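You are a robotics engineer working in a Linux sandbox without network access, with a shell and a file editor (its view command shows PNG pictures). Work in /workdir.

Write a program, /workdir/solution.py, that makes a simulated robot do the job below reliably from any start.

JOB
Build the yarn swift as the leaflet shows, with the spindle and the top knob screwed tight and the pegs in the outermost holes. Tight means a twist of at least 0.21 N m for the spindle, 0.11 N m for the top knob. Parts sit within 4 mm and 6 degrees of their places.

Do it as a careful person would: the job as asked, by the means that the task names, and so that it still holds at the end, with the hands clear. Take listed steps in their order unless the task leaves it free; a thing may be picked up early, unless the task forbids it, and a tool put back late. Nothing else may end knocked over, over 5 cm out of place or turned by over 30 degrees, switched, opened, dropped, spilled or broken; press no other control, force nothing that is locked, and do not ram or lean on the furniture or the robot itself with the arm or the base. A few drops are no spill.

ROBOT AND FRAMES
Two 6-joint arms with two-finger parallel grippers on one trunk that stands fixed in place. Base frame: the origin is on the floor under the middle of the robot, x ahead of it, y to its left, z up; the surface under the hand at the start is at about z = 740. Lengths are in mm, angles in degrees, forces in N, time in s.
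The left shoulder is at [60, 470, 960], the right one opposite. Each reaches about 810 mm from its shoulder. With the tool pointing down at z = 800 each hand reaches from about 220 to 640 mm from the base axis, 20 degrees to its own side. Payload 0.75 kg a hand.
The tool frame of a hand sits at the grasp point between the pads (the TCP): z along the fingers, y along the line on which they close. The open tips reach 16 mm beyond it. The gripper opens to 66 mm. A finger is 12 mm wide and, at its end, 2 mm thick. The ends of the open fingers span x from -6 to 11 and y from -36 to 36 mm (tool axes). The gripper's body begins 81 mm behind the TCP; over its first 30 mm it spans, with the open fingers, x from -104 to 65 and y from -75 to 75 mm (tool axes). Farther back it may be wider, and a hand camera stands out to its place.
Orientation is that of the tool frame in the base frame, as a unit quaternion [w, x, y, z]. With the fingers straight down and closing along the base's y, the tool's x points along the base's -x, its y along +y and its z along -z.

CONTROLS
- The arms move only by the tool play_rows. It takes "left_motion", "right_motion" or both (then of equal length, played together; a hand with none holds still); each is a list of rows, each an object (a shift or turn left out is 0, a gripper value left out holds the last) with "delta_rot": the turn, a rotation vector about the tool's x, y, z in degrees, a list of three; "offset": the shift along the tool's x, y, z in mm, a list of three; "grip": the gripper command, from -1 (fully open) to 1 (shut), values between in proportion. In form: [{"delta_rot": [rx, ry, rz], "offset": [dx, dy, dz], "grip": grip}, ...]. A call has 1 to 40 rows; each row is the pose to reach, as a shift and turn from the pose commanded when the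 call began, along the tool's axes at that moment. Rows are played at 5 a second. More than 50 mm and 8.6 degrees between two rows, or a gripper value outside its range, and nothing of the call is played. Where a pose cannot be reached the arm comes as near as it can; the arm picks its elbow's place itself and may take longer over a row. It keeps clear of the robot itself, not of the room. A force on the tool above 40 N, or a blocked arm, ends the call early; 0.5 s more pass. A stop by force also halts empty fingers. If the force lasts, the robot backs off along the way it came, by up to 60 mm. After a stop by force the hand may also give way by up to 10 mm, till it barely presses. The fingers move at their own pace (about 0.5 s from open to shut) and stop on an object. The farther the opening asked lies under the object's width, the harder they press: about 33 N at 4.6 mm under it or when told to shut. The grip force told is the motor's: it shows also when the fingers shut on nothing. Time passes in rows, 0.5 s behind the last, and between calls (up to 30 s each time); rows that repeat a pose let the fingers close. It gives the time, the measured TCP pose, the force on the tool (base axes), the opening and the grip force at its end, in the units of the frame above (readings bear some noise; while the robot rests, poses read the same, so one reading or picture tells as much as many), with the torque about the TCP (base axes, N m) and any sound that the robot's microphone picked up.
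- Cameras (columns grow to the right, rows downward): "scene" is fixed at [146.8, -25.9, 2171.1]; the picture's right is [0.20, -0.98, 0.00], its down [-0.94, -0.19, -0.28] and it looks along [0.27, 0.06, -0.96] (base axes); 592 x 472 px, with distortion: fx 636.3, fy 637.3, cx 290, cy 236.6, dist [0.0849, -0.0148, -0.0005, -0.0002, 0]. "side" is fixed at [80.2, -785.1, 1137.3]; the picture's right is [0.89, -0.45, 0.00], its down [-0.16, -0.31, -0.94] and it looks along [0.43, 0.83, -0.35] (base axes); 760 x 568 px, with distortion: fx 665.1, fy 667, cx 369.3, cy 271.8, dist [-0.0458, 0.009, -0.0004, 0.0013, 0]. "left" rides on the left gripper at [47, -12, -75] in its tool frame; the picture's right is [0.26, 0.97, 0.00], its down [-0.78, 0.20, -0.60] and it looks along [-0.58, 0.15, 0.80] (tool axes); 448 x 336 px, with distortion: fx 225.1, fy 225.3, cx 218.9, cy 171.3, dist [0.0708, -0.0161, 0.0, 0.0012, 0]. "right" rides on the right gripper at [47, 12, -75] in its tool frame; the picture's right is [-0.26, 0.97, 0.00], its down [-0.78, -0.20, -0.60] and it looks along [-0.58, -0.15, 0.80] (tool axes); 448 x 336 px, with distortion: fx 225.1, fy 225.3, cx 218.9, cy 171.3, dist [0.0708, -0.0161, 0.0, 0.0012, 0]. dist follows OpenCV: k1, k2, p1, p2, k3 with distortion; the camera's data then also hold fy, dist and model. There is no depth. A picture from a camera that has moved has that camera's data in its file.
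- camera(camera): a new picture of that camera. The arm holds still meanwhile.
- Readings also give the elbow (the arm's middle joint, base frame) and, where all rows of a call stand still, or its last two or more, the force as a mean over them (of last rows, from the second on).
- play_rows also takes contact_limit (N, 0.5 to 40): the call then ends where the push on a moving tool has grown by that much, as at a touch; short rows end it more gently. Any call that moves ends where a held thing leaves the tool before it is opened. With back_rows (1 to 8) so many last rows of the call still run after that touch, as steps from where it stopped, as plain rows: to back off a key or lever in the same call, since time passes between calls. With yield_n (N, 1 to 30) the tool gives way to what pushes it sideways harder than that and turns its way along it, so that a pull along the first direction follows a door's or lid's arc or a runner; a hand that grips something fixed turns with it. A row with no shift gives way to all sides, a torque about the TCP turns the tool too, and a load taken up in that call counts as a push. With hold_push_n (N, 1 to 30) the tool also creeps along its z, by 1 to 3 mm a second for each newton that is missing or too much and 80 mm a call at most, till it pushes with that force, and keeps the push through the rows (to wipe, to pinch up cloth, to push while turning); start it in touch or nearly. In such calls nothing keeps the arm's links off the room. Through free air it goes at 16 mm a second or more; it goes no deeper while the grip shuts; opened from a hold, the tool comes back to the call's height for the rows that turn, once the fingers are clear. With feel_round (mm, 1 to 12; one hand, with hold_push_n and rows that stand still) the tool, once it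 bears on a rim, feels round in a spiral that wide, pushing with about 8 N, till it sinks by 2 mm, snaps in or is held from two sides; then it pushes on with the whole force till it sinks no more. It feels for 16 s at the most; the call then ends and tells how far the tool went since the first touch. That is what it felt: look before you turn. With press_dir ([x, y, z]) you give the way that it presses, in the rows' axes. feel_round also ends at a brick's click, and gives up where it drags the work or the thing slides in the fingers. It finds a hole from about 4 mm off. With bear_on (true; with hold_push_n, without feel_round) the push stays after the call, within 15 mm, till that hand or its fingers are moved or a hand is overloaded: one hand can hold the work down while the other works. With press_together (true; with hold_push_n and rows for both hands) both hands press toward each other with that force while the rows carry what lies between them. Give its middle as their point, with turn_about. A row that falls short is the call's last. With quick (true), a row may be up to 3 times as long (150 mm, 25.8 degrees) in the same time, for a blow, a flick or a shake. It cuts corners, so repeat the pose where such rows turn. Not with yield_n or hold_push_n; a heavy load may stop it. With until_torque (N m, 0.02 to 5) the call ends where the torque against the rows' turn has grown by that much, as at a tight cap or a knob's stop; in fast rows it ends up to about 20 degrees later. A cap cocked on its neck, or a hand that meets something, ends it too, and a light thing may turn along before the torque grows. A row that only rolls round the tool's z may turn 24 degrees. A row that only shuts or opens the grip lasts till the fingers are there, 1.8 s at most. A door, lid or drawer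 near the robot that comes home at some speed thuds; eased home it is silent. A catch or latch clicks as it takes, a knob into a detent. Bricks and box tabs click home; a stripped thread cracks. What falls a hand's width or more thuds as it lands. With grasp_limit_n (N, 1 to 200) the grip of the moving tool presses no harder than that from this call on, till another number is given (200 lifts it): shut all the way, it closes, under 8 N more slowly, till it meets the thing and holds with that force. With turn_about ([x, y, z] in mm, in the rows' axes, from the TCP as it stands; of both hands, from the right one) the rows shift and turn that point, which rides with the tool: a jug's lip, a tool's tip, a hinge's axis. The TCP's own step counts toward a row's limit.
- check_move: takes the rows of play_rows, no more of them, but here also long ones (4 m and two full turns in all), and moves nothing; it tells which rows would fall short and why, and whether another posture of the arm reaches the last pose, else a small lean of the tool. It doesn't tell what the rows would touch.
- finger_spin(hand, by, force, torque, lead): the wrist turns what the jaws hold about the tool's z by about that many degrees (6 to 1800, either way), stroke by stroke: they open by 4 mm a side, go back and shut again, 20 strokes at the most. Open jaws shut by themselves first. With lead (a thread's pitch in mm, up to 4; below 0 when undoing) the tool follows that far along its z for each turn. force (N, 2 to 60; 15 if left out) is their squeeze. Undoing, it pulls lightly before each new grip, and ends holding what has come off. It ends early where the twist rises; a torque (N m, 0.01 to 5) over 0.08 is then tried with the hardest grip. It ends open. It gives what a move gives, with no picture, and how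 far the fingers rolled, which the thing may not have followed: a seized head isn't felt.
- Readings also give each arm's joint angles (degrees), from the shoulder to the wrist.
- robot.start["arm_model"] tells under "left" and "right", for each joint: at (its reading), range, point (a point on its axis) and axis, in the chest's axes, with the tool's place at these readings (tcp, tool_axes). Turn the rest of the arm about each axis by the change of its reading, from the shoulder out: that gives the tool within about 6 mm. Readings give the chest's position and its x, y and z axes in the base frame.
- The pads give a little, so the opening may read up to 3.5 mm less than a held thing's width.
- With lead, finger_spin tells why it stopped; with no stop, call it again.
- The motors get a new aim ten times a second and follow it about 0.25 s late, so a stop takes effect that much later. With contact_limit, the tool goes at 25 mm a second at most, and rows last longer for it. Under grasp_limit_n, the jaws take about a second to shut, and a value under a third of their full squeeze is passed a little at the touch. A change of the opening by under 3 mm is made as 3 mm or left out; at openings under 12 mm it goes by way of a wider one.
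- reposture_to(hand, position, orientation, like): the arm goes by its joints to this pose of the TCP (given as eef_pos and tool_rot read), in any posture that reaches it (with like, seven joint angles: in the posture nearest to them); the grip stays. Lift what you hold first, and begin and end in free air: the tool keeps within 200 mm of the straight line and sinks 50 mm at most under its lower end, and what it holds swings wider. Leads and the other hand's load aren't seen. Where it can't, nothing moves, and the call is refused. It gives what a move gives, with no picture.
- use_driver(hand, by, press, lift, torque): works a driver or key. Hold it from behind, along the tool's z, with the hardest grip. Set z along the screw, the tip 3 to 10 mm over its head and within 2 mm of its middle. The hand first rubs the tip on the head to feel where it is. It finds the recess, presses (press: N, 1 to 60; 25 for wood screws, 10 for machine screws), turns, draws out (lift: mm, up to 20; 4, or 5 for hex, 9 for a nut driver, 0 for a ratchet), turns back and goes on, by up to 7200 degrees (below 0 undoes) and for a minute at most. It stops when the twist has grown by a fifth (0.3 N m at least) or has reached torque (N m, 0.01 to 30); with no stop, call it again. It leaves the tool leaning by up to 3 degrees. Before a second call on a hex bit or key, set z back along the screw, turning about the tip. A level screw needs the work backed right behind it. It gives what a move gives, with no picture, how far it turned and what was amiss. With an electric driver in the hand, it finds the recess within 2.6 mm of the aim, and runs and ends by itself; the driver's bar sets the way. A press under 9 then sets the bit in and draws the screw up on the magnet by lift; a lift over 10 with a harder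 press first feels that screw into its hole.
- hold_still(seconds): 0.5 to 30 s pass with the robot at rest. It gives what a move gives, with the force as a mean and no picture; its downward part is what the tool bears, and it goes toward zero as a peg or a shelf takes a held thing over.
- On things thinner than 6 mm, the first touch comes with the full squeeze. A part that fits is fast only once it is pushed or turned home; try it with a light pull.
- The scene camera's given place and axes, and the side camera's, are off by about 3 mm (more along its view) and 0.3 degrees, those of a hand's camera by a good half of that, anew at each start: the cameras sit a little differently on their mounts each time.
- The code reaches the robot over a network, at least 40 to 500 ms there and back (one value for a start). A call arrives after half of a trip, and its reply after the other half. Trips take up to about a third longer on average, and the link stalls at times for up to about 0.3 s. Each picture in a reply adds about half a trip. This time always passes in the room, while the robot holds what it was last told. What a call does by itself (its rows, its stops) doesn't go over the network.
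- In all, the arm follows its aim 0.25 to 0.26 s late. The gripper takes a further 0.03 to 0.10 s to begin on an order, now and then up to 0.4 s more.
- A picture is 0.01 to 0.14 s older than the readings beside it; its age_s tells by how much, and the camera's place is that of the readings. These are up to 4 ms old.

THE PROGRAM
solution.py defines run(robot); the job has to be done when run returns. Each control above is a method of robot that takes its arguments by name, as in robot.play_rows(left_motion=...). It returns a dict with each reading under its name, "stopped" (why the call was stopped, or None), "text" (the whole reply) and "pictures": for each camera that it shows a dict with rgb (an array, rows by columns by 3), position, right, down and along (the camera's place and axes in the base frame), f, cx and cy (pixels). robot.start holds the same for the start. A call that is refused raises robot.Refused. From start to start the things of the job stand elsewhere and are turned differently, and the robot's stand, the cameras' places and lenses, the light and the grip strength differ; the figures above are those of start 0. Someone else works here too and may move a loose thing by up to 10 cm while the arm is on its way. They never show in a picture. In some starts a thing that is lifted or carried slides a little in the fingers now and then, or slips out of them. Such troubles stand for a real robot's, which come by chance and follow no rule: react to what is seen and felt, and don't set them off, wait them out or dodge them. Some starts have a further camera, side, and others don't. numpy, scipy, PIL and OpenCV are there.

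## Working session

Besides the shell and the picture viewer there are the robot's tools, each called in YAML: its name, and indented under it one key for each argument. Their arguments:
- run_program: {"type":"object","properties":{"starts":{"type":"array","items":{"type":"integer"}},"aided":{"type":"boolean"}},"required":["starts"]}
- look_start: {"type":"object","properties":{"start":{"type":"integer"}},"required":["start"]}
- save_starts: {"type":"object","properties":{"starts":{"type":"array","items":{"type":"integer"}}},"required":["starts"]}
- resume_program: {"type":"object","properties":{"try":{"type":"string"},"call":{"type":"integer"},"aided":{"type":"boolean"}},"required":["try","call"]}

Start 0 reads:
clock: 0.0
left_eef_pos: [331.2, 123.5, 1017.9]
left_tool_rot: [-0.007, 0.002, 1.0, 0.009]
left_contact_force: [-0.4, 0.5, 0.1]
left_torque: [0.03, -0.01, -0.01]
left_grip_width: 66.0
left_gripper_force: 0.1
left_joint angles: [51.9, 17.1, 0.0, 75.2, 0.0, 89.1, 51.7]
left_elbow: [149.1, 356.0, 1229.1]
right_eef_pos: [267.9, -108.7, 1071.1]
right_tool_rot: [-0.005, -0.002, 1.0, -0.01]
right_contact_force: [0.0, 0.5, -0.4]
right_torque: [0.02, -0.01, -0.02]
right_grip_width: 66.0
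right_gripper_force: 0.0
right_joint angles: [60.1, 12.5, 0.0, 71.7, 0.0, 97.2, 59.8]
right_elbow: [121.1, -364.1, 1240.1]
chest position: [0.1, -0.1, 959.9]
chest axes: [[1.0, -0.0002, 0.0], [0.0002, 1.0, 0.0], [0.0, 0.0, 1.0]]
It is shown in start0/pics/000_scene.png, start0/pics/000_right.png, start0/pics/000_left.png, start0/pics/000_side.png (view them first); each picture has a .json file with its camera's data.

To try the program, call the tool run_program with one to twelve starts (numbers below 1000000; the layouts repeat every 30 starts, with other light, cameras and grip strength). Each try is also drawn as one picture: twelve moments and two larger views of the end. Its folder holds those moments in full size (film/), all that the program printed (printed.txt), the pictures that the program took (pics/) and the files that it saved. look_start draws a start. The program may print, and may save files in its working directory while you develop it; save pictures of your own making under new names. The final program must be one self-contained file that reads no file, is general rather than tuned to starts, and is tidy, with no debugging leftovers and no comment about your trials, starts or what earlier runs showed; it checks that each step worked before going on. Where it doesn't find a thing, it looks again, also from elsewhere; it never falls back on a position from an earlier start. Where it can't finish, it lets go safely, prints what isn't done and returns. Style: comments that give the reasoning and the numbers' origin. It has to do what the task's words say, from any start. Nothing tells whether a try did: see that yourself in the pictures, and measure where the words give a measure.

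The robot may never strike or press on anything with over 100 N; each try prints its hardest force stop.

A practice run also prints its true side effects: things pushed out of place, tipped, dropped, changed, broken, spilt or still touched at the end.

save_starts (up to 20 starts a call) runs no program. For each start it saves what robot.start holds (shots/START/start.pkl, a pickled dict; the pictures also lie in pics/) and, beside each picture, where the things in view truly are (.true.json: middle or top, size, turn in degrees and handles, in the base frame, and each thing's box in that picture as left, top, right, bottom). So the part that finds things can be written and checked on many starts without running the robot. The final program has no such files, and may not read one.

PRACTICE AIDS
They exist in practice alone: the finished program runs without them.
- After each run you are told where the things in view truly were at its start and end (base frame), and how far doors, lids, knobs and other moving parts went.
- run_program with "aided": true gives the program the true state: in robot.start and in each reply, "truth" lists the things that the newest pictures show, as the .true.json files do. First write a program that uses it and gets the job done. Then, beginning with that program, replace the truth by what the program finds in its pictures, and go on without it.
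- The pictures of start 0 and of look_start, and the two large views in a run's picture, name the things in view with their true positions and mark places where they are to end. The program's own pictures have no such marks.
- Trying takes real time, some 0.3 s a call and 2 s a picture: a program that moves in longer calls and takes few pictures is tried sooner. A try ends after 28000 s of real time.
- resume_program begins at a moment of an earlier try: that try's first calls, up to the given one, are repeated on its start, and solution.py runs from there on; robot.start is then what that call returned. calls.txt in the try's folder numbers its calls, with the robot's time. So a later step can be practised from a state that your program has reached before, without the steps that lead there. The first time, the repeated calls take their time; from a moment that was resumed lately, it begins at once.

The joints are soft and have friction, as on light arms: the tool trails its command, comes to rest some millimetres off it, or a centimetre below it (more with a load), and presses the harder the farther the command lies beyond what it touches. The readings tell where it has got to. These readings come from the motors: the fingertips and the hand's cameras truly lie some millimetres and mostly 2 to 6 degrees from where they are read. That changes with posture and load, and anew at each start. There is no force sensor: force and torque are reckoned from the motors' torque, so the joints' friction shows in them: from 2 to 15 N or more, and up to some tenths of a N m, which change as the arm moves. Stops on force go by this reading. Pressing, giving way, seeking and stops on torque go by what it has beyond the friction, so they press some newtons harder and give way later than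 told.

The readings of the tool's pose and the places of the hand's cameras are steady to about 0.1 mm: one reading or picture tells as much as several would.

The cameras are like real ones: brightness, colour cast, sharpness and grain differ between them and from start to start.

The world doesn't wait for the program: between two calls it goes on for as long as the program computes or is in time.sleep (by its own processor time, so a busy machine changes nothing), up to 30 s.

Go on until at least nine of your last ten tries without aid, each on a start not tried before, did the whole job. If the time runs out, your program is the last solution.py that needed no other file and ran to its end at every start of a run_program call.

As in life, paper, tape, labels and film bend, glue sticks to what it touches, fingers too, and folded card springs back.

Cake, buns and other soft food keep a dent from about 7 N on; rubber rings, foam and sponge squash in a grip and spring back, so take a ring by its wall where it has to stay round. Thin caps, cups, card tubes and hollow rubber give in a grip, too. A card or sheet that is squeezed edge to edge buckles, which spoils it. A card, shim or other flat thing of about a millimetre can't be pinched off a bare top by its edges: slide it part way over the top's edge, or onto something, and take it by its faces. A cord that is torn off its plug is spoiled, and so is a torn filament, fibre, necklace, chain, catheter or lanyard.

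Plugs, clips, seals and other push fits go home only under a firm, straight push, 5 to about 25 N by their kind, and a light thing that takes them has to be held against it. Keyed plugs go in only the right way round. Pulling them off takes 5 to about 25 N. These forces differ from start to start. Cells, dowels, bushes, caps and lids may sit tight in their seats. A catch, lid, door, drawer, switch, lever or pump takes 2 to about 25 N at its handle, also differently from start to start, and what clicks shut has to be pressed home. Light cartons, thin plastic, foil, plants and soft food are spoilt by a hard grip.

```bash
cd /workdir; ls -laR . | head -50; cat start0/pics/*.json; nproc; free -g; python3 -V; pip list 2>/dev/null
```

```text
.:
total 16
drwxr-xr-x  4 agent agent 4096 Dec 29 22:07 .
drwxr-xr-x 22 root  root  4096 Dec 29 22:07 ..
drwxr-xr-x  2 agent agent 4096 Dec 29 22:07 pics
drwxr-xr-x  3 agent agent 4096 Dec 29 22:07 start0

./pics:
total 8
drwxr-xr-x 2 agent agent 4096 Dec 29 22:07 .
drwxr-xr-x 4 agent agent 4096 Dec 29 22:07 ..

./start0:
total 12
drwxr-xr-x 3 agent agent 4096 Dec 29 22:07 .
drwxr-xr-x 4 agent agent 4096 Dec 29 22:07 ..
drwxr-xr-x 2 agent agent 4096 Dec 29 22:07 pics

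./start0/pics:
total 1484
drwxr-xr-x 2 agent agent   4096 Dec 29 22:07 .
drwxr-xr-x 3 agent agent   4096 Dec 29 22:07 ..
-rw-r--r-- 1 agent agent    271 Jan  1  1970 000_left.json
-rw-r--r-- 1 agent agent 222173 Jan  1  1970 000_left.png
-rw-r--r-- 1 agent agent    272 Jan  1  1970 000_right.json
-rw-r--r-- 1 agent agent 226997 Jan  1  1970 000_right.png
-rw-r--r-- 1 agent agent    275 Jan  1  1970 000_scene.json
-rw-r--r-- 1 agent agent 417341 Jan  1  1970 000_scene.png
-rw-r--r-- 1 agent agent    274 Jan  1  1970 000_side.json
-rw-r--r-- 1 agent agent 621625 Jan  1  1970 000_side.png
{"position": [285.1, 110.1, 1093.7], "right": [-0.2518, 0.9675, 0.0207], "down": [0.7846, 0.1916, 0.5897], "along": [0.5665, 0.1647, -0.8074], "f": 225.1, "cx": 218.9, "cy": 171.3, "fy": 225.3, "dist": [0.0708, -0.0161, 0.0, 0.0012, 0], "model": "radial", "age_s": 0.031}{"position": [220.7, -95.4, 1145.8], "right": [0.2519, 0.9676, -0.0213], "down": [0.7828, -0.1907, 0.5923], "along": [0.569, -0.1659, -0.8055], "f": 225.1, "cx": 218.9, "cy": 171.3, "fy": 225.3, "dist": [0.0708, -0.0161, 0.0, 0.0012, 0], "model": "radial", "age_s": 0.036}{"position": [146.8, -25.9, 2171.1], "right": [0.1976, -0.9803, 0.0], "down": [-0.9415, -0.1897, -0.2787], "along": [0.2732, 0.0551, -0.9604], "f": 636.3, "cx": 290.0, "cy": 236.6, "fy": 637.3, "dist": [0.0849, -0.0148, -0.0005, -0.0002, 0], "model": "radial", "age_s": 0.03}{"position": [80.2, -785.1, 1137.3], "right": [0.8906, -0.4549, 0.0], "down": [-0.1598, -0.3128, -0.9363], "along": [0.4259, 0.8338, -0.3513], "f": 665.1, "cx": 369.3, "cy": 271.8, "fy": 667.0, "dist": [-0.0458, 0.009, -0.0004, 0.0013, 0], "model": "radial", "age_s": 0.028}2
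               total        used        free      shared  buff/cache   available
Mem:               3           0           3           0           0           3
Swap:              0           0           0
Python 3.13.15
```

View /workdir/start0/pics/000_scene.png

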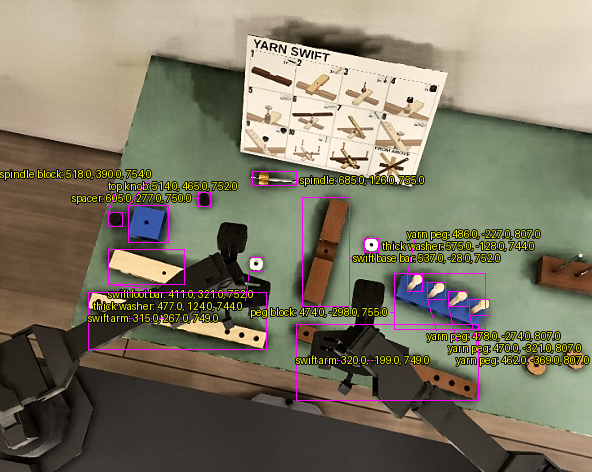

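View /workdir/start0/pics/000_side.png

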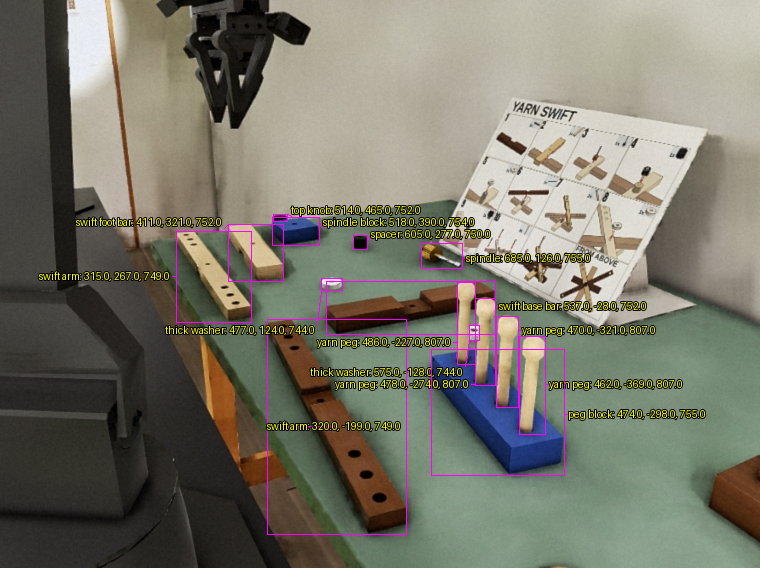

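View /workdir/start0/pics/000_left.png

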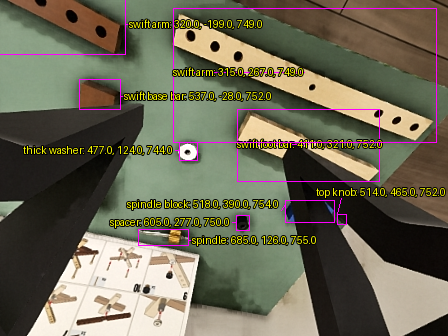

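View /workdir/start0/pics/000_right.png

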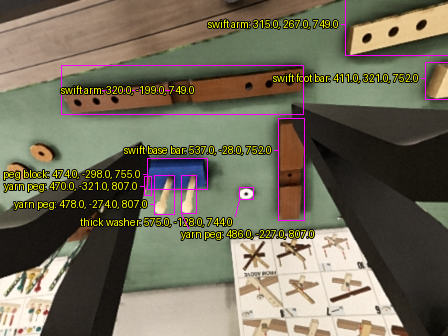

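save_starts:
  starts: [0,1,2,3,4,5,6,7,8,9,10,11,12,13,14,15,16,17,18,19]

```text
shots/0: start.pkl, pics/000_scene.true.json, pics/000_right.true.json, pics/000_left.true.json, pics/000_side.true.json
shots/1: start.pkl, pics/000_scene.true.json, pics/000_right.true.json, pics/000_left.true.json, pics/000_side.true.json
shots/2: start.pkl, pics/000_scene.true.json, pics/000_right.true.json, pics/000_left.true.json, pics/000_side.true.json
shots/3: start.pkl, pics/000_scene.true.json, pics/000_right.true.json, pics/000_left.true.json, pics/000_side.true.json
shots/4: start.pkl, pics/000_scene.true.json, pics/000_right.true.json, pics/000_left.true.json, pics/000_side.true.json
shots/5: start.pkl, pics/000_scene.true.json, pics/000_right.true.json, pics/000_left.true.json, pics/000_side.true.json
shots/6: start.pkl, pics/000_scene.true.json, pics/000_right.true.json, pics/000_left.true.json, pics/000_side.true.json
shots/7: start.pkl, pics/000_scene.true.json, pics/000_right.true.json, pics/000_left.true.json, pics/000_side.true.json
shots/8: start.pkl, pics/000_scene.true.json, pics/000_right.true.json, pics/000_left.true.json, pics/000_side.true.json
shots/9: start.pkl, pics/000_scene.true.json, pics/000_right.true.json, pics/000_left.true.json, pics/000_side.true.json
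shots/10: start.pkl, pics/000_scene.true.json, pics/000_right.true.json, pics/000_left.true.json, pics/000_side.true.json
shots/11: start.pkl, pics/000_scene.true.json, pics/000_right.true.json, pics/000_left.true.json, pics/000_side.true.json
shots/12: start.pkl, pics/000_scene.true.json, pics/000_right.true.json, pics/000_left.true.json, pics/000_side.true.json
shots/13: start.pkl, pics/000_scene.true.json, pics/000_right.true.json, pics/000_left.true.json, pics/000_side.true.json
shots/14: start.pkl, pics/000_scene.true.json, pics/000_right.true.json, pics/000_left.true.json, pics/000_side.true.json
shots/15: start.pkl, pics/000_scene.true.json, pics/000_right.true.json, pics/000_left.true.json, pics/000_side.true.json
shots/16: start.pkl, pics/000_scene.true.json, pics/000_right.true.json, pics/000_left.true.json, pics/000_side.true.json
shots/17: start.pkl, pics/000_scene.true.json, pics/000_right.true.json, pics/000_left.true.json, pics/000_side.true.json
shots/18: start.pkl, pics/000_scene.true.json, pics/000_right.true.json, pics/000_left.true.json, pics/000_side.true.json
shots/19: start.pkl, pics/000_scene.true.json, pics/000_right.true.json, pics/000_left.true.json, pics/000_side.true.json
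```

```bash
cd /workdir; python3 -c "
import numpy, scipy, PIL, cv2; print(numpy.__version__, scipy.__version__, PIL.__version__, cv2.__version__)"; ls -R shots | head -40; python3 -c "import matplotlib" ; which gcc g++ cc
```

```text
2.3.5 1.16.1 12.3.0 4.12.0
shots:
0
1
10
11
12
13
14
15
16
17
18
19
2
3
4
5
6
7
8
9

shots/0:
pics
start.pkl

shots/0/pics:
000_left.json
000_left.png
000_left.true.json
000_right.json
000_right.png
000_right.true.json
000_scene.json
000_scene.png
000_scene.true.json
000_side.json
000_side.png
000_side.true.json
Traceback (most recent call last):
  File "<string>", line 1, in <module>
    import matplotlib
ModuleNotFoundError: No module named 'matplotlib'
which: no gcc in (/usr/local/sbin:/usr/local/bin:/usr/sbin:/usr/bin:/sbin:/bin)
which: no g++ in (/usr/local/sbin:/usr/local/bin:/usr/sbin:/usr/bin:/sbin:/bin)
which: no cc in (/usr/local/sbin:/usr/local/bin:/usr/sbin:/usr/bin:/sbin:/bin)
```

save_starts:
  starts: [20,21,22,23,24,25,26,27,28,29]

```text
shots/20: start.pkl, pics/000_scene.true.json, pics/000_right.true.json, pics/000_left.true.json, pics/000_side.true.json
shots/21: start.pkl, pics/000_scene.true.json, pics/000_right.true.json, pics/000_left.true.json, pics/000_side.true.json
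shots/22: start.pkl, pics/000_scene.true.json, pics/000_right.true.json, pics/000_left.true.json, pics/000_side.true.json
shots/23: start.pkl, pics/000_scene.true.json, pics/000_right.true.json, pics/000_left.true.json, pics/000_side.true.json
shots/24: start.pkl, pics/000_scene.true.json, pics/000_right.true.json, pics/000_left.true.json, pics/000_side.true.json
shots/25: start.pkl, pics/000_scene.true.json, pics/000_right.true.json, pics/000_left.true.json, pics/000_side.true.json
shots/26: start.pkl, pics/000_scene.true.json, pics/000_right.true.json, pics/000_left.true.json, pics/000_side.true.json
shots/27: start.pkl, pics/000_scene.true.json, pics/000_right.true.json, pics/000_left.true.json, pics/000_side.true.json
shots/28: start.pkl, pics/000_scene.true.json, pics/000_right.true.json, pics/000_left.true.json, pics/000_side.true.json
shots/29: start.pkl, pics/000_scene.true.json, pics/000_right.true.json, pics/000_left.true.json, pics/000_side.true.json
```

```bash
cd /workdir; cat shots/0/pics/000_scene.true.json; echo; python3 -c "
import pickle
s=pickle.load(open('shots/0/start.pkl','rb'))
for k,v in s.items():
    if k=='pictures':
        for c,p in v.items(): print(c,{a:(b.shape if a=='rgb' else b) for a,b in p.items()})
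    else: print(k,':',v)
"
```

```text
{"time_s": 0.0, "things": [{"name": "swift base bar", "centre": [537.0, -28.0, 752.0], "size": [250.0, 44.0, 24.0], "yaw": -5.0, "tilt": 0, "foot_top_z": [740.0, 764.0], "box": [302, 197, 349, 306]}, {"name": "swift foot bar", "centre": [411.0, 321.0, 752.0], "size": [250.0, 44.0, 24.0], "yaw": -95.0, "tilt": 0, "foot_top_z": [740.0, 764.0], "box": [108, 249, 184, 284]}, {"name": "spacer", "centre": [605.0, 277.0, 750.0], "size": [26.0, 26.0, 20.0], "yaw": -145.0, "tilt": 0, "foot_top_z": [740.0, 760.0], "box": [198, 192, 210, 206]}, {"name": "thick washer", "centre": [575.0, -128.0, 744.0], "size": [32.0, 32.0, 8.0], "yaw": -133.0, "tilt": 0, "foot_top_z": [740.0, 748.0], "box": [364, 238, 378, 252]}, {"name": "swift arm", "centre": [320.0, -199.0, 749.0], "size": [400.0, 34.0, 18.0], "yaw": -97.0, "tilt": 0, "foot_top_z": [740.0, 758.0], "box": [296, 324, 478, 400]}, {"name": "swift arm", "centre": [315.0, 267.0, 749.0], "size": [400.0, 34.0, 18.0], "yaw": -92.0, "tilt": 0, "foot_top_z": [740.0, 758.0], "box": [88, 292, 266, 349]}, {"name": "thick washer", "centre": [477.0, 124.0, 744.0], "size": [32.0, 32.0, 8.0], "yaw": 101.0, "tilt": 0, "foot_top_z": [740.0, 748.0], "box": [249, 257, 263, 271]}, {"name": "yarn peg", "centre": [486.0, -227.0, 807.0], "size": [19.0, 19.0, 118.0], "yaw": -100.0, "tilt": 0, "foot_top_z": [748.0, 866.0], "box": [407, 274, 422, 291]}, {"name": "yarn peg", "centre": [478.0, -274.0, 807.0], "size": [19.0, 19.0, 118.0], "yaw": -100.0, "tilt": 0, "foot_top_z": [748.0, 866.0], "box": [427, 282, 445, 299]}, {"name": "yarn peg", "centre": [470.0, -321.0, 807.0], "size": [19.0, 19.0, 118.0], "yaw": -100.0, "tilt": 0, "foot_top_z": [748.0, 866.0], "box": [448, 291, 467, 306]}, {"name": "yarn peg", "centre":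 [462.0, -369.0, 807.0], "size": [19.0, 19.0, 118.0], "yaw": -100.0, "tilt": 0, "foot_top_z": [748.0, 866.0], "box": [469, 299, 489, 315]}, {"name": "spindle", "centre": [685.0, 126.0, 755.0], "size": [30.0, 30.0, 106.0], "yaw": -85.0, "tilt": 90, "foot_top_z": [740.0, 770.0], "box": [252, 171, 296, 185]}, {"name": "top knob", "centre": [514.0, 465.0, 752.0], "size": [30.0, 30.0, 24.0], "yaw": -21.0, "tilt": 0, "foot_top_z": [740.0, 764.0], "box": [108, 212, 122, 226]}, {"name": "spindle block", "centre": [518.0, 390.0, 754.0], "size": [70.0, 70.0, 28.0], "yaw": -90.0, "tilt": 0, "foot_top_z": [740.0, 768.0], "box": [128, 205, 168, 242]}, {"name": "peg block", "centre": [474.0, -298.0, 755.0], "size": [190.0, 56.0, 30.0], "yaw": -100.0, "tilt": 0, "foot_top_z": [740.0, 770.0], "box": [394, 273, 485, 329]}]}
stopped : None
text : clock: 0.0
left_eef_pos: [331.2, 123.5, 1017.9]
left_tool_rot: [-0.007, 0.002, 1.0, 0.009]
left_contact_force: [-0.4, 0.5, 0.1]
left_torque: [0.03, -0.01, -0.01]
left_grip_width: 66.0
left_gripper_force: 0.1
left_joint angles: [51.9, 17.1, 0.0, 75.2, 0.0, 89.1, 51.7]
left_elbow: [149.1, 356.0, 1229.1]
right_eef_pos: [267.9, -108.7, 1071.1]
right_tool_rot: [-0.005, -0.002, 1.0, -0.01]
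right_contact_force: [0.0, 0.5, -0.4]
right_torque: [0.02, -0.01, -0.02]
right_grip_width: 66.0
right_gripper_force: 0.0
right_joint angles: [60.1, 12.5, 0.0, 71.7, 0.0, 97.2, 59.8]
right_elbow: [121.1, -364.1, 1240.1]
chest position: [0.1, -0.1, 959.9]
chest axes: [[1.0, -0.0002, 0.0], [0.0002, 1.0, 0.0], [0.0, 0.0, 1.0]]
clock : 0.0
left_eef_pos : [331.2, 123.5, 1017.9]
left_tool_rot : [-0.007, 0.002, 1.0, 0.009]
left_contact_force : [-0.4, 0.5, 0.1]
left_torque : [0.03, -0.01, -0.01]
left_grip_width : 66.0
left_gripper_force : 0.1
left_joint angles : [51.9, 17.1, 0.0, 75.2, 0.0, 89.1, 51.7]
left_elbow : [149.1, 356.0, 1229.1]
right_eef_pos : [267.9, -108.7, 1071.1]
right_tool_rot : [-0.005, -0.002, 1.0, -0.01]
right_contact_force : [0.0, 0.5, -0.4]
right_torque : [0.02, -0.01, -0.02]
right_grip_width : 66.0
right_gripper_force : 0.0
right_joint angles : [60.1, 12.5, 0.0, 71.7, 0.0, 97.2, 59.8]
right_elbow : [121.1, -364.1, 1240.1]
chest position : [0.1, -0.1, 959.9]
chest axes : [[1.0, -0.0002, 0.0], [0.0002, 1.0, 0.0], [0.0, 0.0, 1.0]]
scene {'position': array([ 146.8,  -25.9, 2171.1]), 'right': array([ 0.1976, -0.9803,  0.    ]), 'down': array([-0.9415, -0.1897, -0.2787]), 'along': array([ 0.2732,  0.0551, -0.9604]), 'f': 636.3, 'cx': 290.0, 'cy': 236.6, 'fy': 637.3, 'dist': array([ 0.0849, -0.0148, -0.0005, -0.0002,  0.    ]), 'model': 'radial', 'age_s': 0.03, 'rgb': (472, 592, 3)}
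right {'position': array([ 220.7,  -95.4, 1145.8]), 'right': array([ 0.2519,  0.9676, -0.0213]), 'down': array([ 0.7828, -0.1907,  0.5923]), 'along': array([ 0.569 , -0.1659, -0.8055]), 'f': 225.1, 'cx': 218.9, 'cy': 171.3, 'fy': 225.3, 'dist': array([ 0.0708, -0.0161,  0.    ,  0.0012,  0.    ]), 'model': 'radial', 'age_s': 0.036, 'rgb': (336, 448, 3)}
left {'position': array([ 285.1,  110.1, 1093.7]), 'right': array([-0.2518,  0.9675,  0.0207]), 'down': array([0.7846, 0.1916, 0.5897]), 'along': array([ 0.5665,  0.1647, -0.8074]), 'f': 225.1, 'cx': 218.9, 'cy': 171.3, 'fy': 225.3, 'dist': array([ 0.0708, -0.0161,  0.    ,  0.0012,  0.    ]), 'model': 'radial', 'age_s': 0.031, 'rgb': (336, 448, 3)}
side {'position': array([  80.2, -785.1, 1137.3]), 'right': array([ 0.8906, -0.4549,  0.    ]), 'down': array([-0.1598, -0.3128, -0.9363]), 'along': array([ 0.4259,  0.8338, -0.3513]), 'f': 665.1, 'cx': 369.3, 'cy': 271.8, 'fy': 667.0, 'dist': array([-0.0458,  0.009 , -0.0004,  0.0013,  0.    ]), 'model': 'radial', 'age_s': 0.028, 'rgb': (568, 760, 3)}
arm_model : {'left': {'at': [51.92, 17.06, 0.0, 75.18, 0.05, 89.09, 51.66], 'range': [[-175.0, 175.0], [-104.0, 70.0], [0.0, 0.0], [2.0, 178.0], [-175.0, 175.0], [-105.0, 126.0], [-175.0, 175.0]], 'point': [[60.0, 470.0, -48.0], [60.0, 470.0, 0.0], [60.0, 470.0, 0.0], [149.4, 355.9, 269.3], [272.6, 198.6, 261.5], [334.2, 119.9, 257.6], [332.7, 121.8, 152.9]], 'axis': [[0.0, 0.0, -1.0], [0.7872, 0.6167, 0.0], [0.0, 0.0, 0.0], [0.7872, 0.6167, 0.0], [-0.6162, 0.7866, 0.039], [0.7872, 0.6167, -0.0008], [0.0149, -0.0178, 0.9997]], 'slides': [False, False, False, False, False, False, False], 'tcp': [331.3, 123.5, 57.9], 'tool_axes': [[-0.9999, 0.0037, 0.0142], [0.004, 0.9998, 0.0177], [-0.0141, 0.0178, -0.9997]]}, 'right': {'at': [60.09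, 12.46, 0.0, 71.67, 0.04, 97.17, 59.79], 'range': [[-175.0, 175.0], [-104.0, 70.0], [0.0, 0.0], [2.0, 178.0], [-175.0, 175.0], [-105.0, 126.0], [-175.0, 175.0]], 'point': [[60.0, -470.0, -48.1], [60.0, -470.0, 0.0], [60.0, -470.0, 0.0], [121.3, -363.5, 280.1], [220.4, -191.1, 300.6], [270.0, -104.8, 310.8], [268.8, -106.8, 206.1]], 'axis': [[0.0, 0.0, 1.0], [-0.8668, 0.4986, 0.0], [0.0, 0.0, 0.0], [-0.8668, 0.4986, 0.0], [0.496, 0.8623, 0.1023], [-0.8669, 0.4985, 0.0007], [-0.0119, -0.0193, -0.9997]], 'slides': [False, False, False, False, False, False, False], 'tcp': [267.8, -108.7, 111.1], 'tool_axes': [[-0.9999, -0.0044, 0.0111], [-0.0046, 0.9998, -0.0192], [-0.0111, -0.0193, -0.9998]]}}
```

```bash
cd /workdir; mkdir -p v; cat > mont.py <<'E'
import sys,cv2,numpy as np
def mont(files,cols,out,scale=1.0,labels=None):
    ims=[]
    for i,f in enumerate(files):
        im=cv2.imread(f) if isinstance(f,str) else f
        if im is None: im=np.zeros((100,100,3),np.uint8)
        if scale!=1: im=cv2.resize(im,None,fx=scale,fy=scale,interpolation=cv2.INTER_CUBIC if scale>1 else cv2.INTER_AREA)
        im=im.copy()
        l=labels[i] if labels else (f[-28:] if isinstance(f,str) else '')
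        cv2.putText(im,str(l),(3,14),0,0.45,(0,255,255),1)
        ims.append(im)
    h=max(i.shape[0] for i in ims);w=max(i.shape[1] for i in ims)
    rows=(len(ims)+cols-1)//cols
    M=np.zeros((rows*h,cols*w,3),np.uint8)
    for k,im in enumerate(ims):
        M[k//cols*h:k//cols*h+im.shape[0],k%cols*w:k%cols*w+im.shape[1]]=im
    cv2.imwrite(out,M)
if __name__=='__main__':
    mont(sys.argv[4:],int(sys.argv[2]),sys.argv[1],float(sys.argv[3]))
E
python3 mont.py v/a.png 3 1 $(for i in 0 1 2 3 4 5 6 7 8; do echo shots/$i/pics/000_scene.png; done)
python3 - <<'E'
import cv2
im=cv2.imread('shots/0/pics/000_side.png')[80:340,430:730]
cv2.imwrite('v/b.png',cv2.resize(im,None,fx=4,fy=4,interpolation=cv2.INTER_CUBIC))
E
```

```text
(no output)
```

View /workdir/v/a.png

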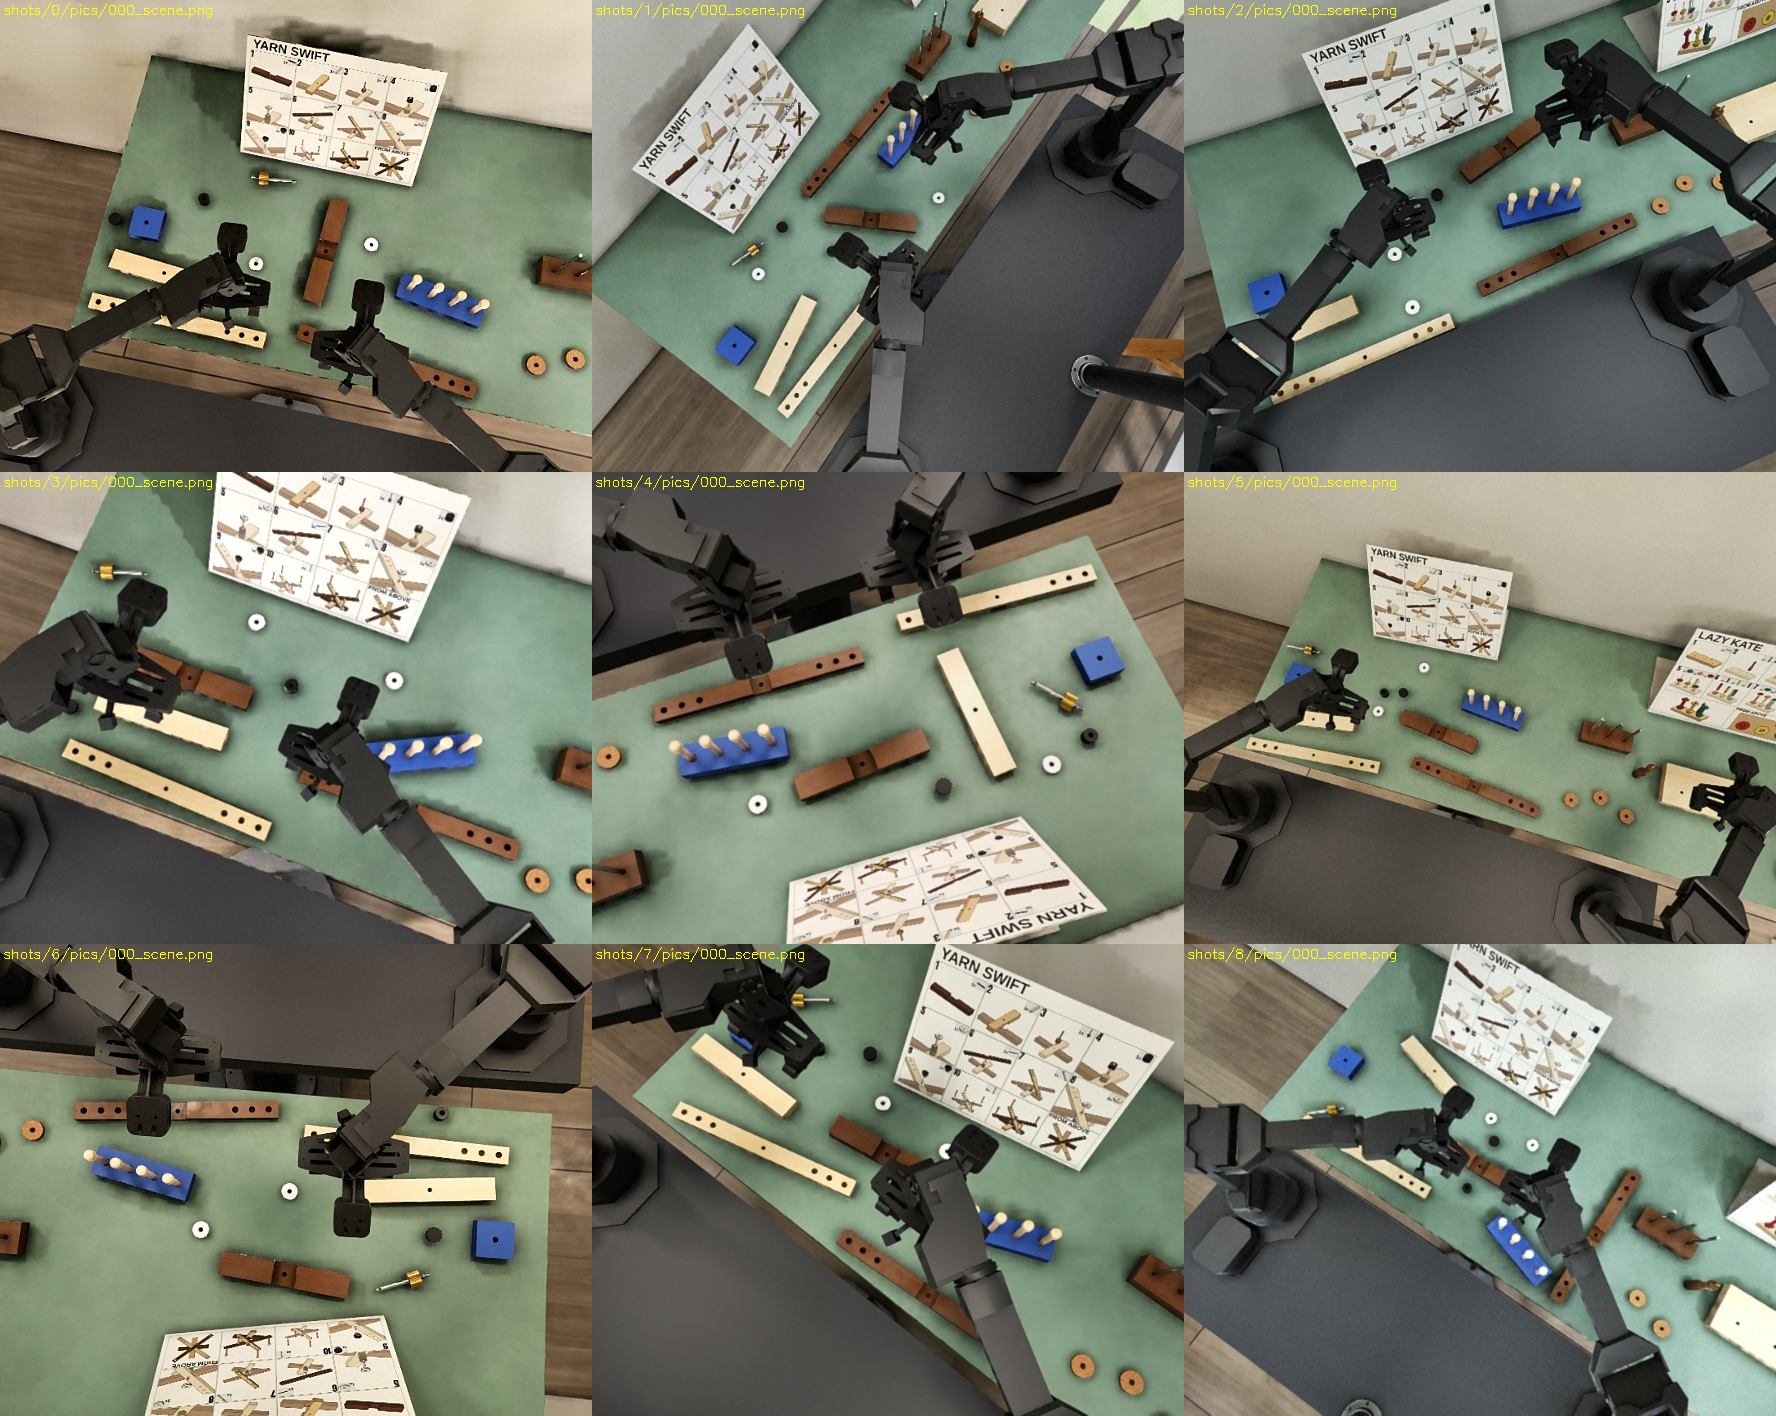

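View /workdir/v/b.png

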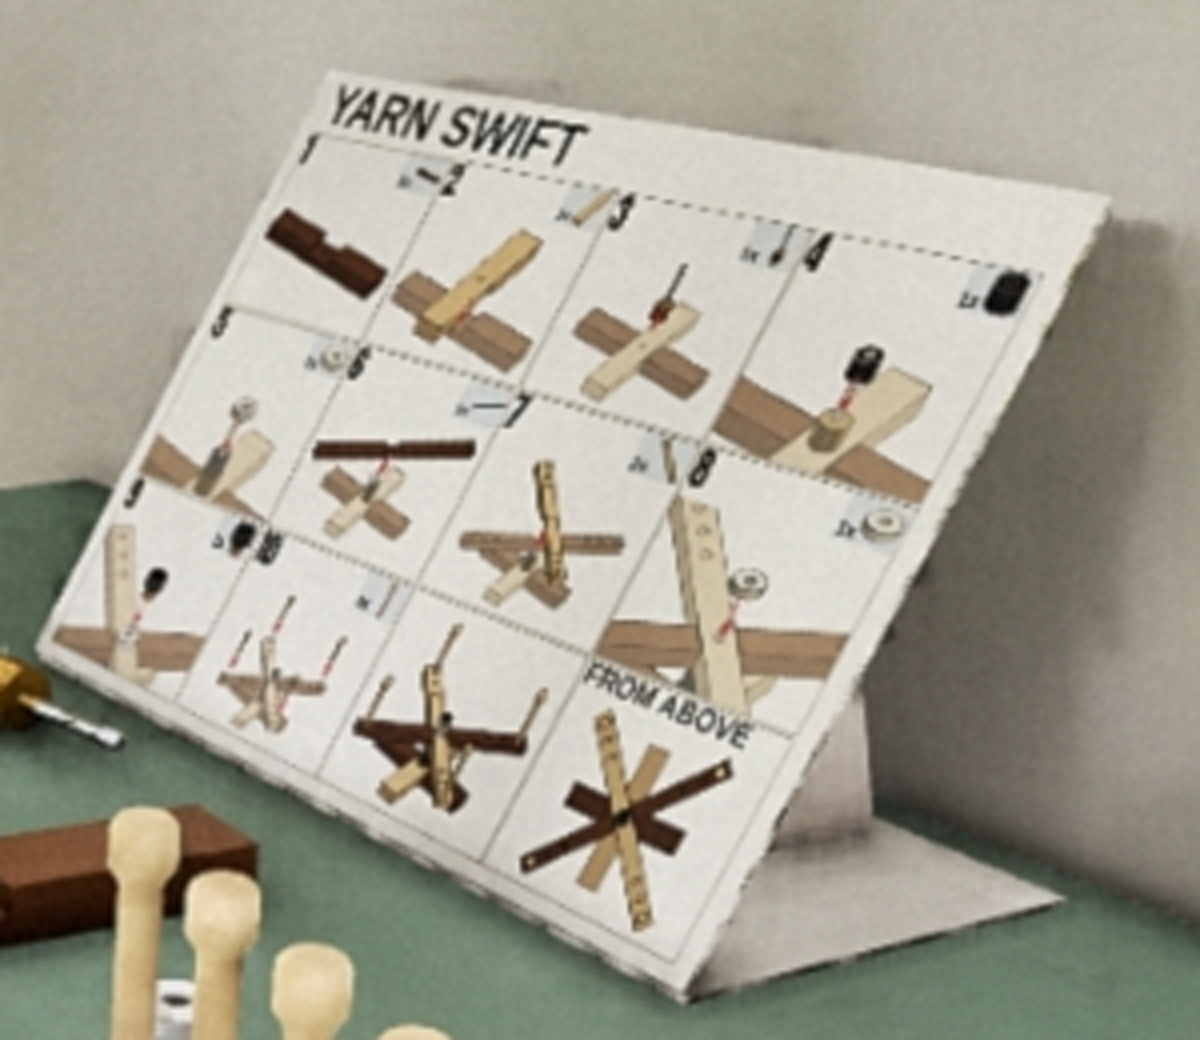

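```bash
cd /workdir; cat > tr.py <<'E'
import json,glob,pickle,numpy as np
def truth(i):
    T={}
    for f in glob.glob(f'shots/{i}/pics/*.true.json'):
        for t in json.load(open(f))['things']:
            T[(t['name'],tuple(t['centre']))]=t
    return sorted(T.values(),key=lambda t:(t['name'],t['centre'][1]))
def start(i): return pickle.load(open(f'shots/{i}/start.pkl','rb'))
E
python3 - <<'E'
from tr import *
import collections
sz=collections.defaultdict(set)
for i in range(30):
    s=start(i)
    o=[]
    for t in truth(i):
        sz[t['name']].add((tuple(t['size']),t['tilt'],tuple(t['foot_top_z'])))
        if t['name']=='yarn peg': continue
        n={'swift base bar':'base','swift foot bar':'foot','thick washer':'w','swift arm':'arm','spindle block':'sb','peg block':'pb','top knob':'kn','spacer':'sp','spindle':'SP'}.get(t['name'],t['name'])
        o.append('%s(%d,%d%s)'%(n,t['centre'][0],t['centre'][1],',%d'%t['yaw'] if n in('base','foot','arm','SP','pb') else ''))
    print(i,' '.join(o), 'side' in s['pictures'])
for k,v in sz.items(): print(k,v)
E
```

```text
0 pb(474,-298,-100) sp(605,277) SP(685,126,-85) sb(518,390) arm(320,-199,-97) arm(315,267,-92) base(537,-28,-5) foot(411,321,-95) w(575,-128) w(477,124) kn(514,465) True
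1 cork brake ring(378,-470) pb(493,-279,-93) sp(468,108) SP(647,246,73) steel rod(586,-478) arm(616,-179,-93) arm(313,297,-93) base(433,-24,29) foot(416,364,-80) w(317,-185) w(591,269) kn(616,132) True
2 pb(381,-300,-98) sp(497,165) SP(519,17,87) steel rod(486,-628) steel rod(486,-578) arm(261,-295,-87) arm(207,187,-89) base(557,-288,106) foot(317,297,-88) w(403,55) w(271,59) kn(501,-88) True
3 pb(467,-165,-64) sp(511,100) SP(612,497,-73) sb(468,490) arm(362,-174,-90) arm(250,247,-92) base(458,289,-90) foot(366,305,91) w(590,-80) w(611,210) kn(330,473) True
4 pb(401,-255,-99) sp(595,363) SP(505,340,-142) sb(468,440) arm(289,-173,-93) arm(280,316,85) base(501,-45,91) foot(480,185,2) w(504,-244) w(619,279) kn(591,78) True
5 cork brake ring(328,-530) lazy kate base(451,-750) sp(490,268) SP(559,569,93) arm(285,-86,-96) arm(244,401,95) base(415,65,-97) foot(346,442,-82) w(609,175) w(428,267) kn(505,210) yarn guide post(458,-540) True
6 leaflet(759,101) pb(396,-194,-102) sp(229,379) SP(564,322,-69) sb(468,490) arm(265,-143,95) arm(297,312,-92) base(568,96,-96) foot(383,363,-84) w(496,-75) w(406,92) kn(468,377) True
7 pb(437,-173,-69) sp(529,362) SP(606,451,-52) sb(468,490) arm(256,-131,-86) arm(286,304,-77) base(429,100,98) foot(382,441,90) w(511,9) w(515,177) kn(584,265) True
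8 cork brake ring(328,-320) pb(294,-91,-107) sp(355,107) SP(317,552,27) steel rod(536,-328) arm(438,-238,178) arm(277,385,-87) base(425,113,-89) foot(582,368,74) w(556,26) w(558,163) kn(503,118) True
9 leaflet(719,138) pb(402,-287,-65) sp(478,96) SP(539,157,-4) sb(418,440) arm(226,-207,-89) arm(219,296,-90) base(381,17,75) foot(305,308,-96) w(503,22) w(396,211) kn(566,103) True
10 leaflet(698,166) pb(342,-209,-104) sp(415,301) SP(513,261,-79) sb(418,490) arm(228,-163,96) arm(219,261,-96) base(432,13,-13) foot(306,372,-88) w(347,-357) w(410,185) kn(342,149) True
11 pb(444,-363,-100) sp(486,-56) SP(657,333,-83) steel rod(536,-628) steel rod(536,-578) arm(308,-310,-94) arm(272,200,-88) base(412,-74,-93) foot(348,235,-91) w(569,-90) w(297,-57) kn(505,192) True
12 pb(393,-289,-78) sp(428,245) SP(545,366,-81) sb(418,340) arm(273,-230,-84) arm(251,214,-88) base(465,46,79) foot(333,187,-85) w(515,-196) w(542,3) kn(558,122) True
13 pb(357,-298,-81) sp(441,314) SP(445,228,146) sb(468,390) steel rod(536,-528) arm(280,-220,-90) arm(255,199,-88) base(498,59,-25) foot(346,313,-86) w(394,-110) w(501,-103) kn(674,275) True
14 pb(514,-296,-120) sp(544,177) SP(454,194,-7) arm(271,-216,-88) arm(270,250,-97) base(447,10,81) foot(362,363,93) w(368,-287) w(532,-76) kn(555,340) True
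15 cork brake ring(328,-520) pb(506,-194,-78) sp(589,325) SP(491,244,108) steel rod(536,-528) arm(386,-215,-85) arm(286,214,-88) base(617,-213,102) foot(368,196,-90) w(256,-235) w(652,123) kn(547,9) True
16 cork brake ring(328,-470) pb(412,-254,-107) sp(627,130) SP(507,303,169) steel rod(536,-478) arm(307,-151,-90) arm(273,271,-97) base(480,-35,144) foot(366,300,-92) w(645,-223) w(536,197) kn(607,243) True
17 leaflet(720,46) pb(249,-151,-105) sp(601,361) SP(541,232,-68) sb(418,540) arm(567,-85,-89) arm(215,315,-91) base(362,187,48) foot(298,471,-78) w(415,-111) w(587,540) kn(449,335) True
18 cork brake ring(328,-420) pb(461,-150,-90) sp(572,231) SP(600,401,-159) steel rod(536,-428) arm(284,-77,87) arm(247,379,89) base(566,-97,-102) foot(388,284,-102) w(433,38) w(562,115) kn(405,104) True
19 cork brake ring(328,-520) pb(450,-328,-69) sp(604,319) SP(509,265,-101) steel rod(536,-528) arm(267,-265,96) arm(262,204,82) base(532,-159,-167) foot(351,60,90) w(708,-254) w(535,29) kn(569,181) True
20 cork brake ring(378,-370) pb(414,-110,-81) sp(781,436) SP(556,380,153) steel rod(586,-378) arm(313,-95,-95) arm(329,422,-91) base(598,135,-55) foot(420,403,-85) w(543,-59) w(456,188) kn(467,105) True
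21 pb(415,-275,-115) sp(344,383) SP(507,165,137) sb(468,390) arm(289,-262,95) arm(281,216,-90) base(484,14,-176) foot(357,198,-90) w(518,-158) w(516,309) kn(584,256) True
22 cork brake ring(378,-630) cork brake ring(408,-550) sp(628,319) SP(539,495,165) arm(355,-138,-89) arm(312,292,-89) base(551,21,9) foot(503,232,-170) w(434,-119) w(599,-95) kn(467,355) yarn guide post(508,-640) True
23 pb(420,-217,-103) sp(486,158) SP(365,576,-29) arm(249,-151,-89) arm(291,308,-88) base(442,4,-14) foot(393,302,-83) w(543,-238) w(510,398) kn(555,166) True
24 pb(526,-169,-111) sp(562,154) SP(622,226,92) arm(400,-112,-91) arm(297,294,85) base(504,113,-88) foot(626,356,0) w(625,-123) w(444,353) kn(433,299) True
25 leaflet(735,-58) pb(343,-264,-101) sp(473,188) SP(466,291,-53) sb(418,440) arm(215,-205,-88) arm(227,249,-94) base(471,91,-13) foot(302,326,-91) w(434,-29) w(619,201) kn(561,376) True
26 pb(426,-346,-69) sp(580,150) SP(534,296,-134) sb(468,390) arm(267,-253,-91) arm(262,208,95) base(388,-6,-72) foot(364,279,94) w(453,-186) w(569,-16) kn(522,94) True
27 pb(443,-171,-69) sp(485,322) SP(568,168,30) arm(324,-125,95) arm(269,307,-84) base(442,87,-86) foot(357,368,-95) w(557,-84) w(564,96) kn(376,132) True
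28 cork brake ring(328,-520) pb(507,-283,-95) sp(413,231) SP(514,239,31) steel rod(536,-528) arm(270,-211,92) arm(285,216,-90) base(598,-155,-93) foot(453,102,151) w(391,-44) w(227,51) kn(565,335) True
29 pb(496,-241,-109) sp(506,167) SP(542,276,128) sb(468,390) arm(282,-254,-96) arm(268,277,84) base(593,67,90) foot(366,245,-98) w(489,-91) w(460,69) kn(480,11) True
peg block {((190.0, 56.0, 30.0), 0, (740.0, 770.0))}
spacer {((26.0, 26.0, 20.0), 0, (740.0, 760.0))}
spindle {((30.0, 30.0, 106.0), 85, (734.0, 781.0)), ((30.0, 30.0, 106.0), 90, (740.0, 770.0))}
spindle block {((70.0, 70.0, 28.0), 0, (740.0, 768.0))}
swift arm {((400.0, 34.0, 18.0), 0, (740.0, 758.0))}
swift base bar {((250.0, 44.0, 24.0), 0, (740.0, 764.0))}
swift foot bar {((250.0, 44.0, 24.0), 0, (740.0, 764.0))}
thick washer {((32.0, 32.0, 8.0), 0, (740.0, 748.0))}
top knob {((30.0, 30.0, 24.0), 0, (740.0, 764.0))}
yarn peg {((19.0, 19.0, 118.0), 0, (748.0, 866.0))}
cork brake ring {((40.0, 40.0, 9.0), 0, (740.0, 749.0))}
steel rod {((8.0, 8.0, 175.0), 2, (748.0, 923.0))}
lazy kate base {((280.0, 116.0, 43.0), 0, (740.0, 783.0))}
yarn guide post {((26.0, 26.0, 136.0), 0, (740.0, 876.0))}
leaflet {((420.0, 193.0, 265.0), 0, (740.0, 1005.0))}
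```

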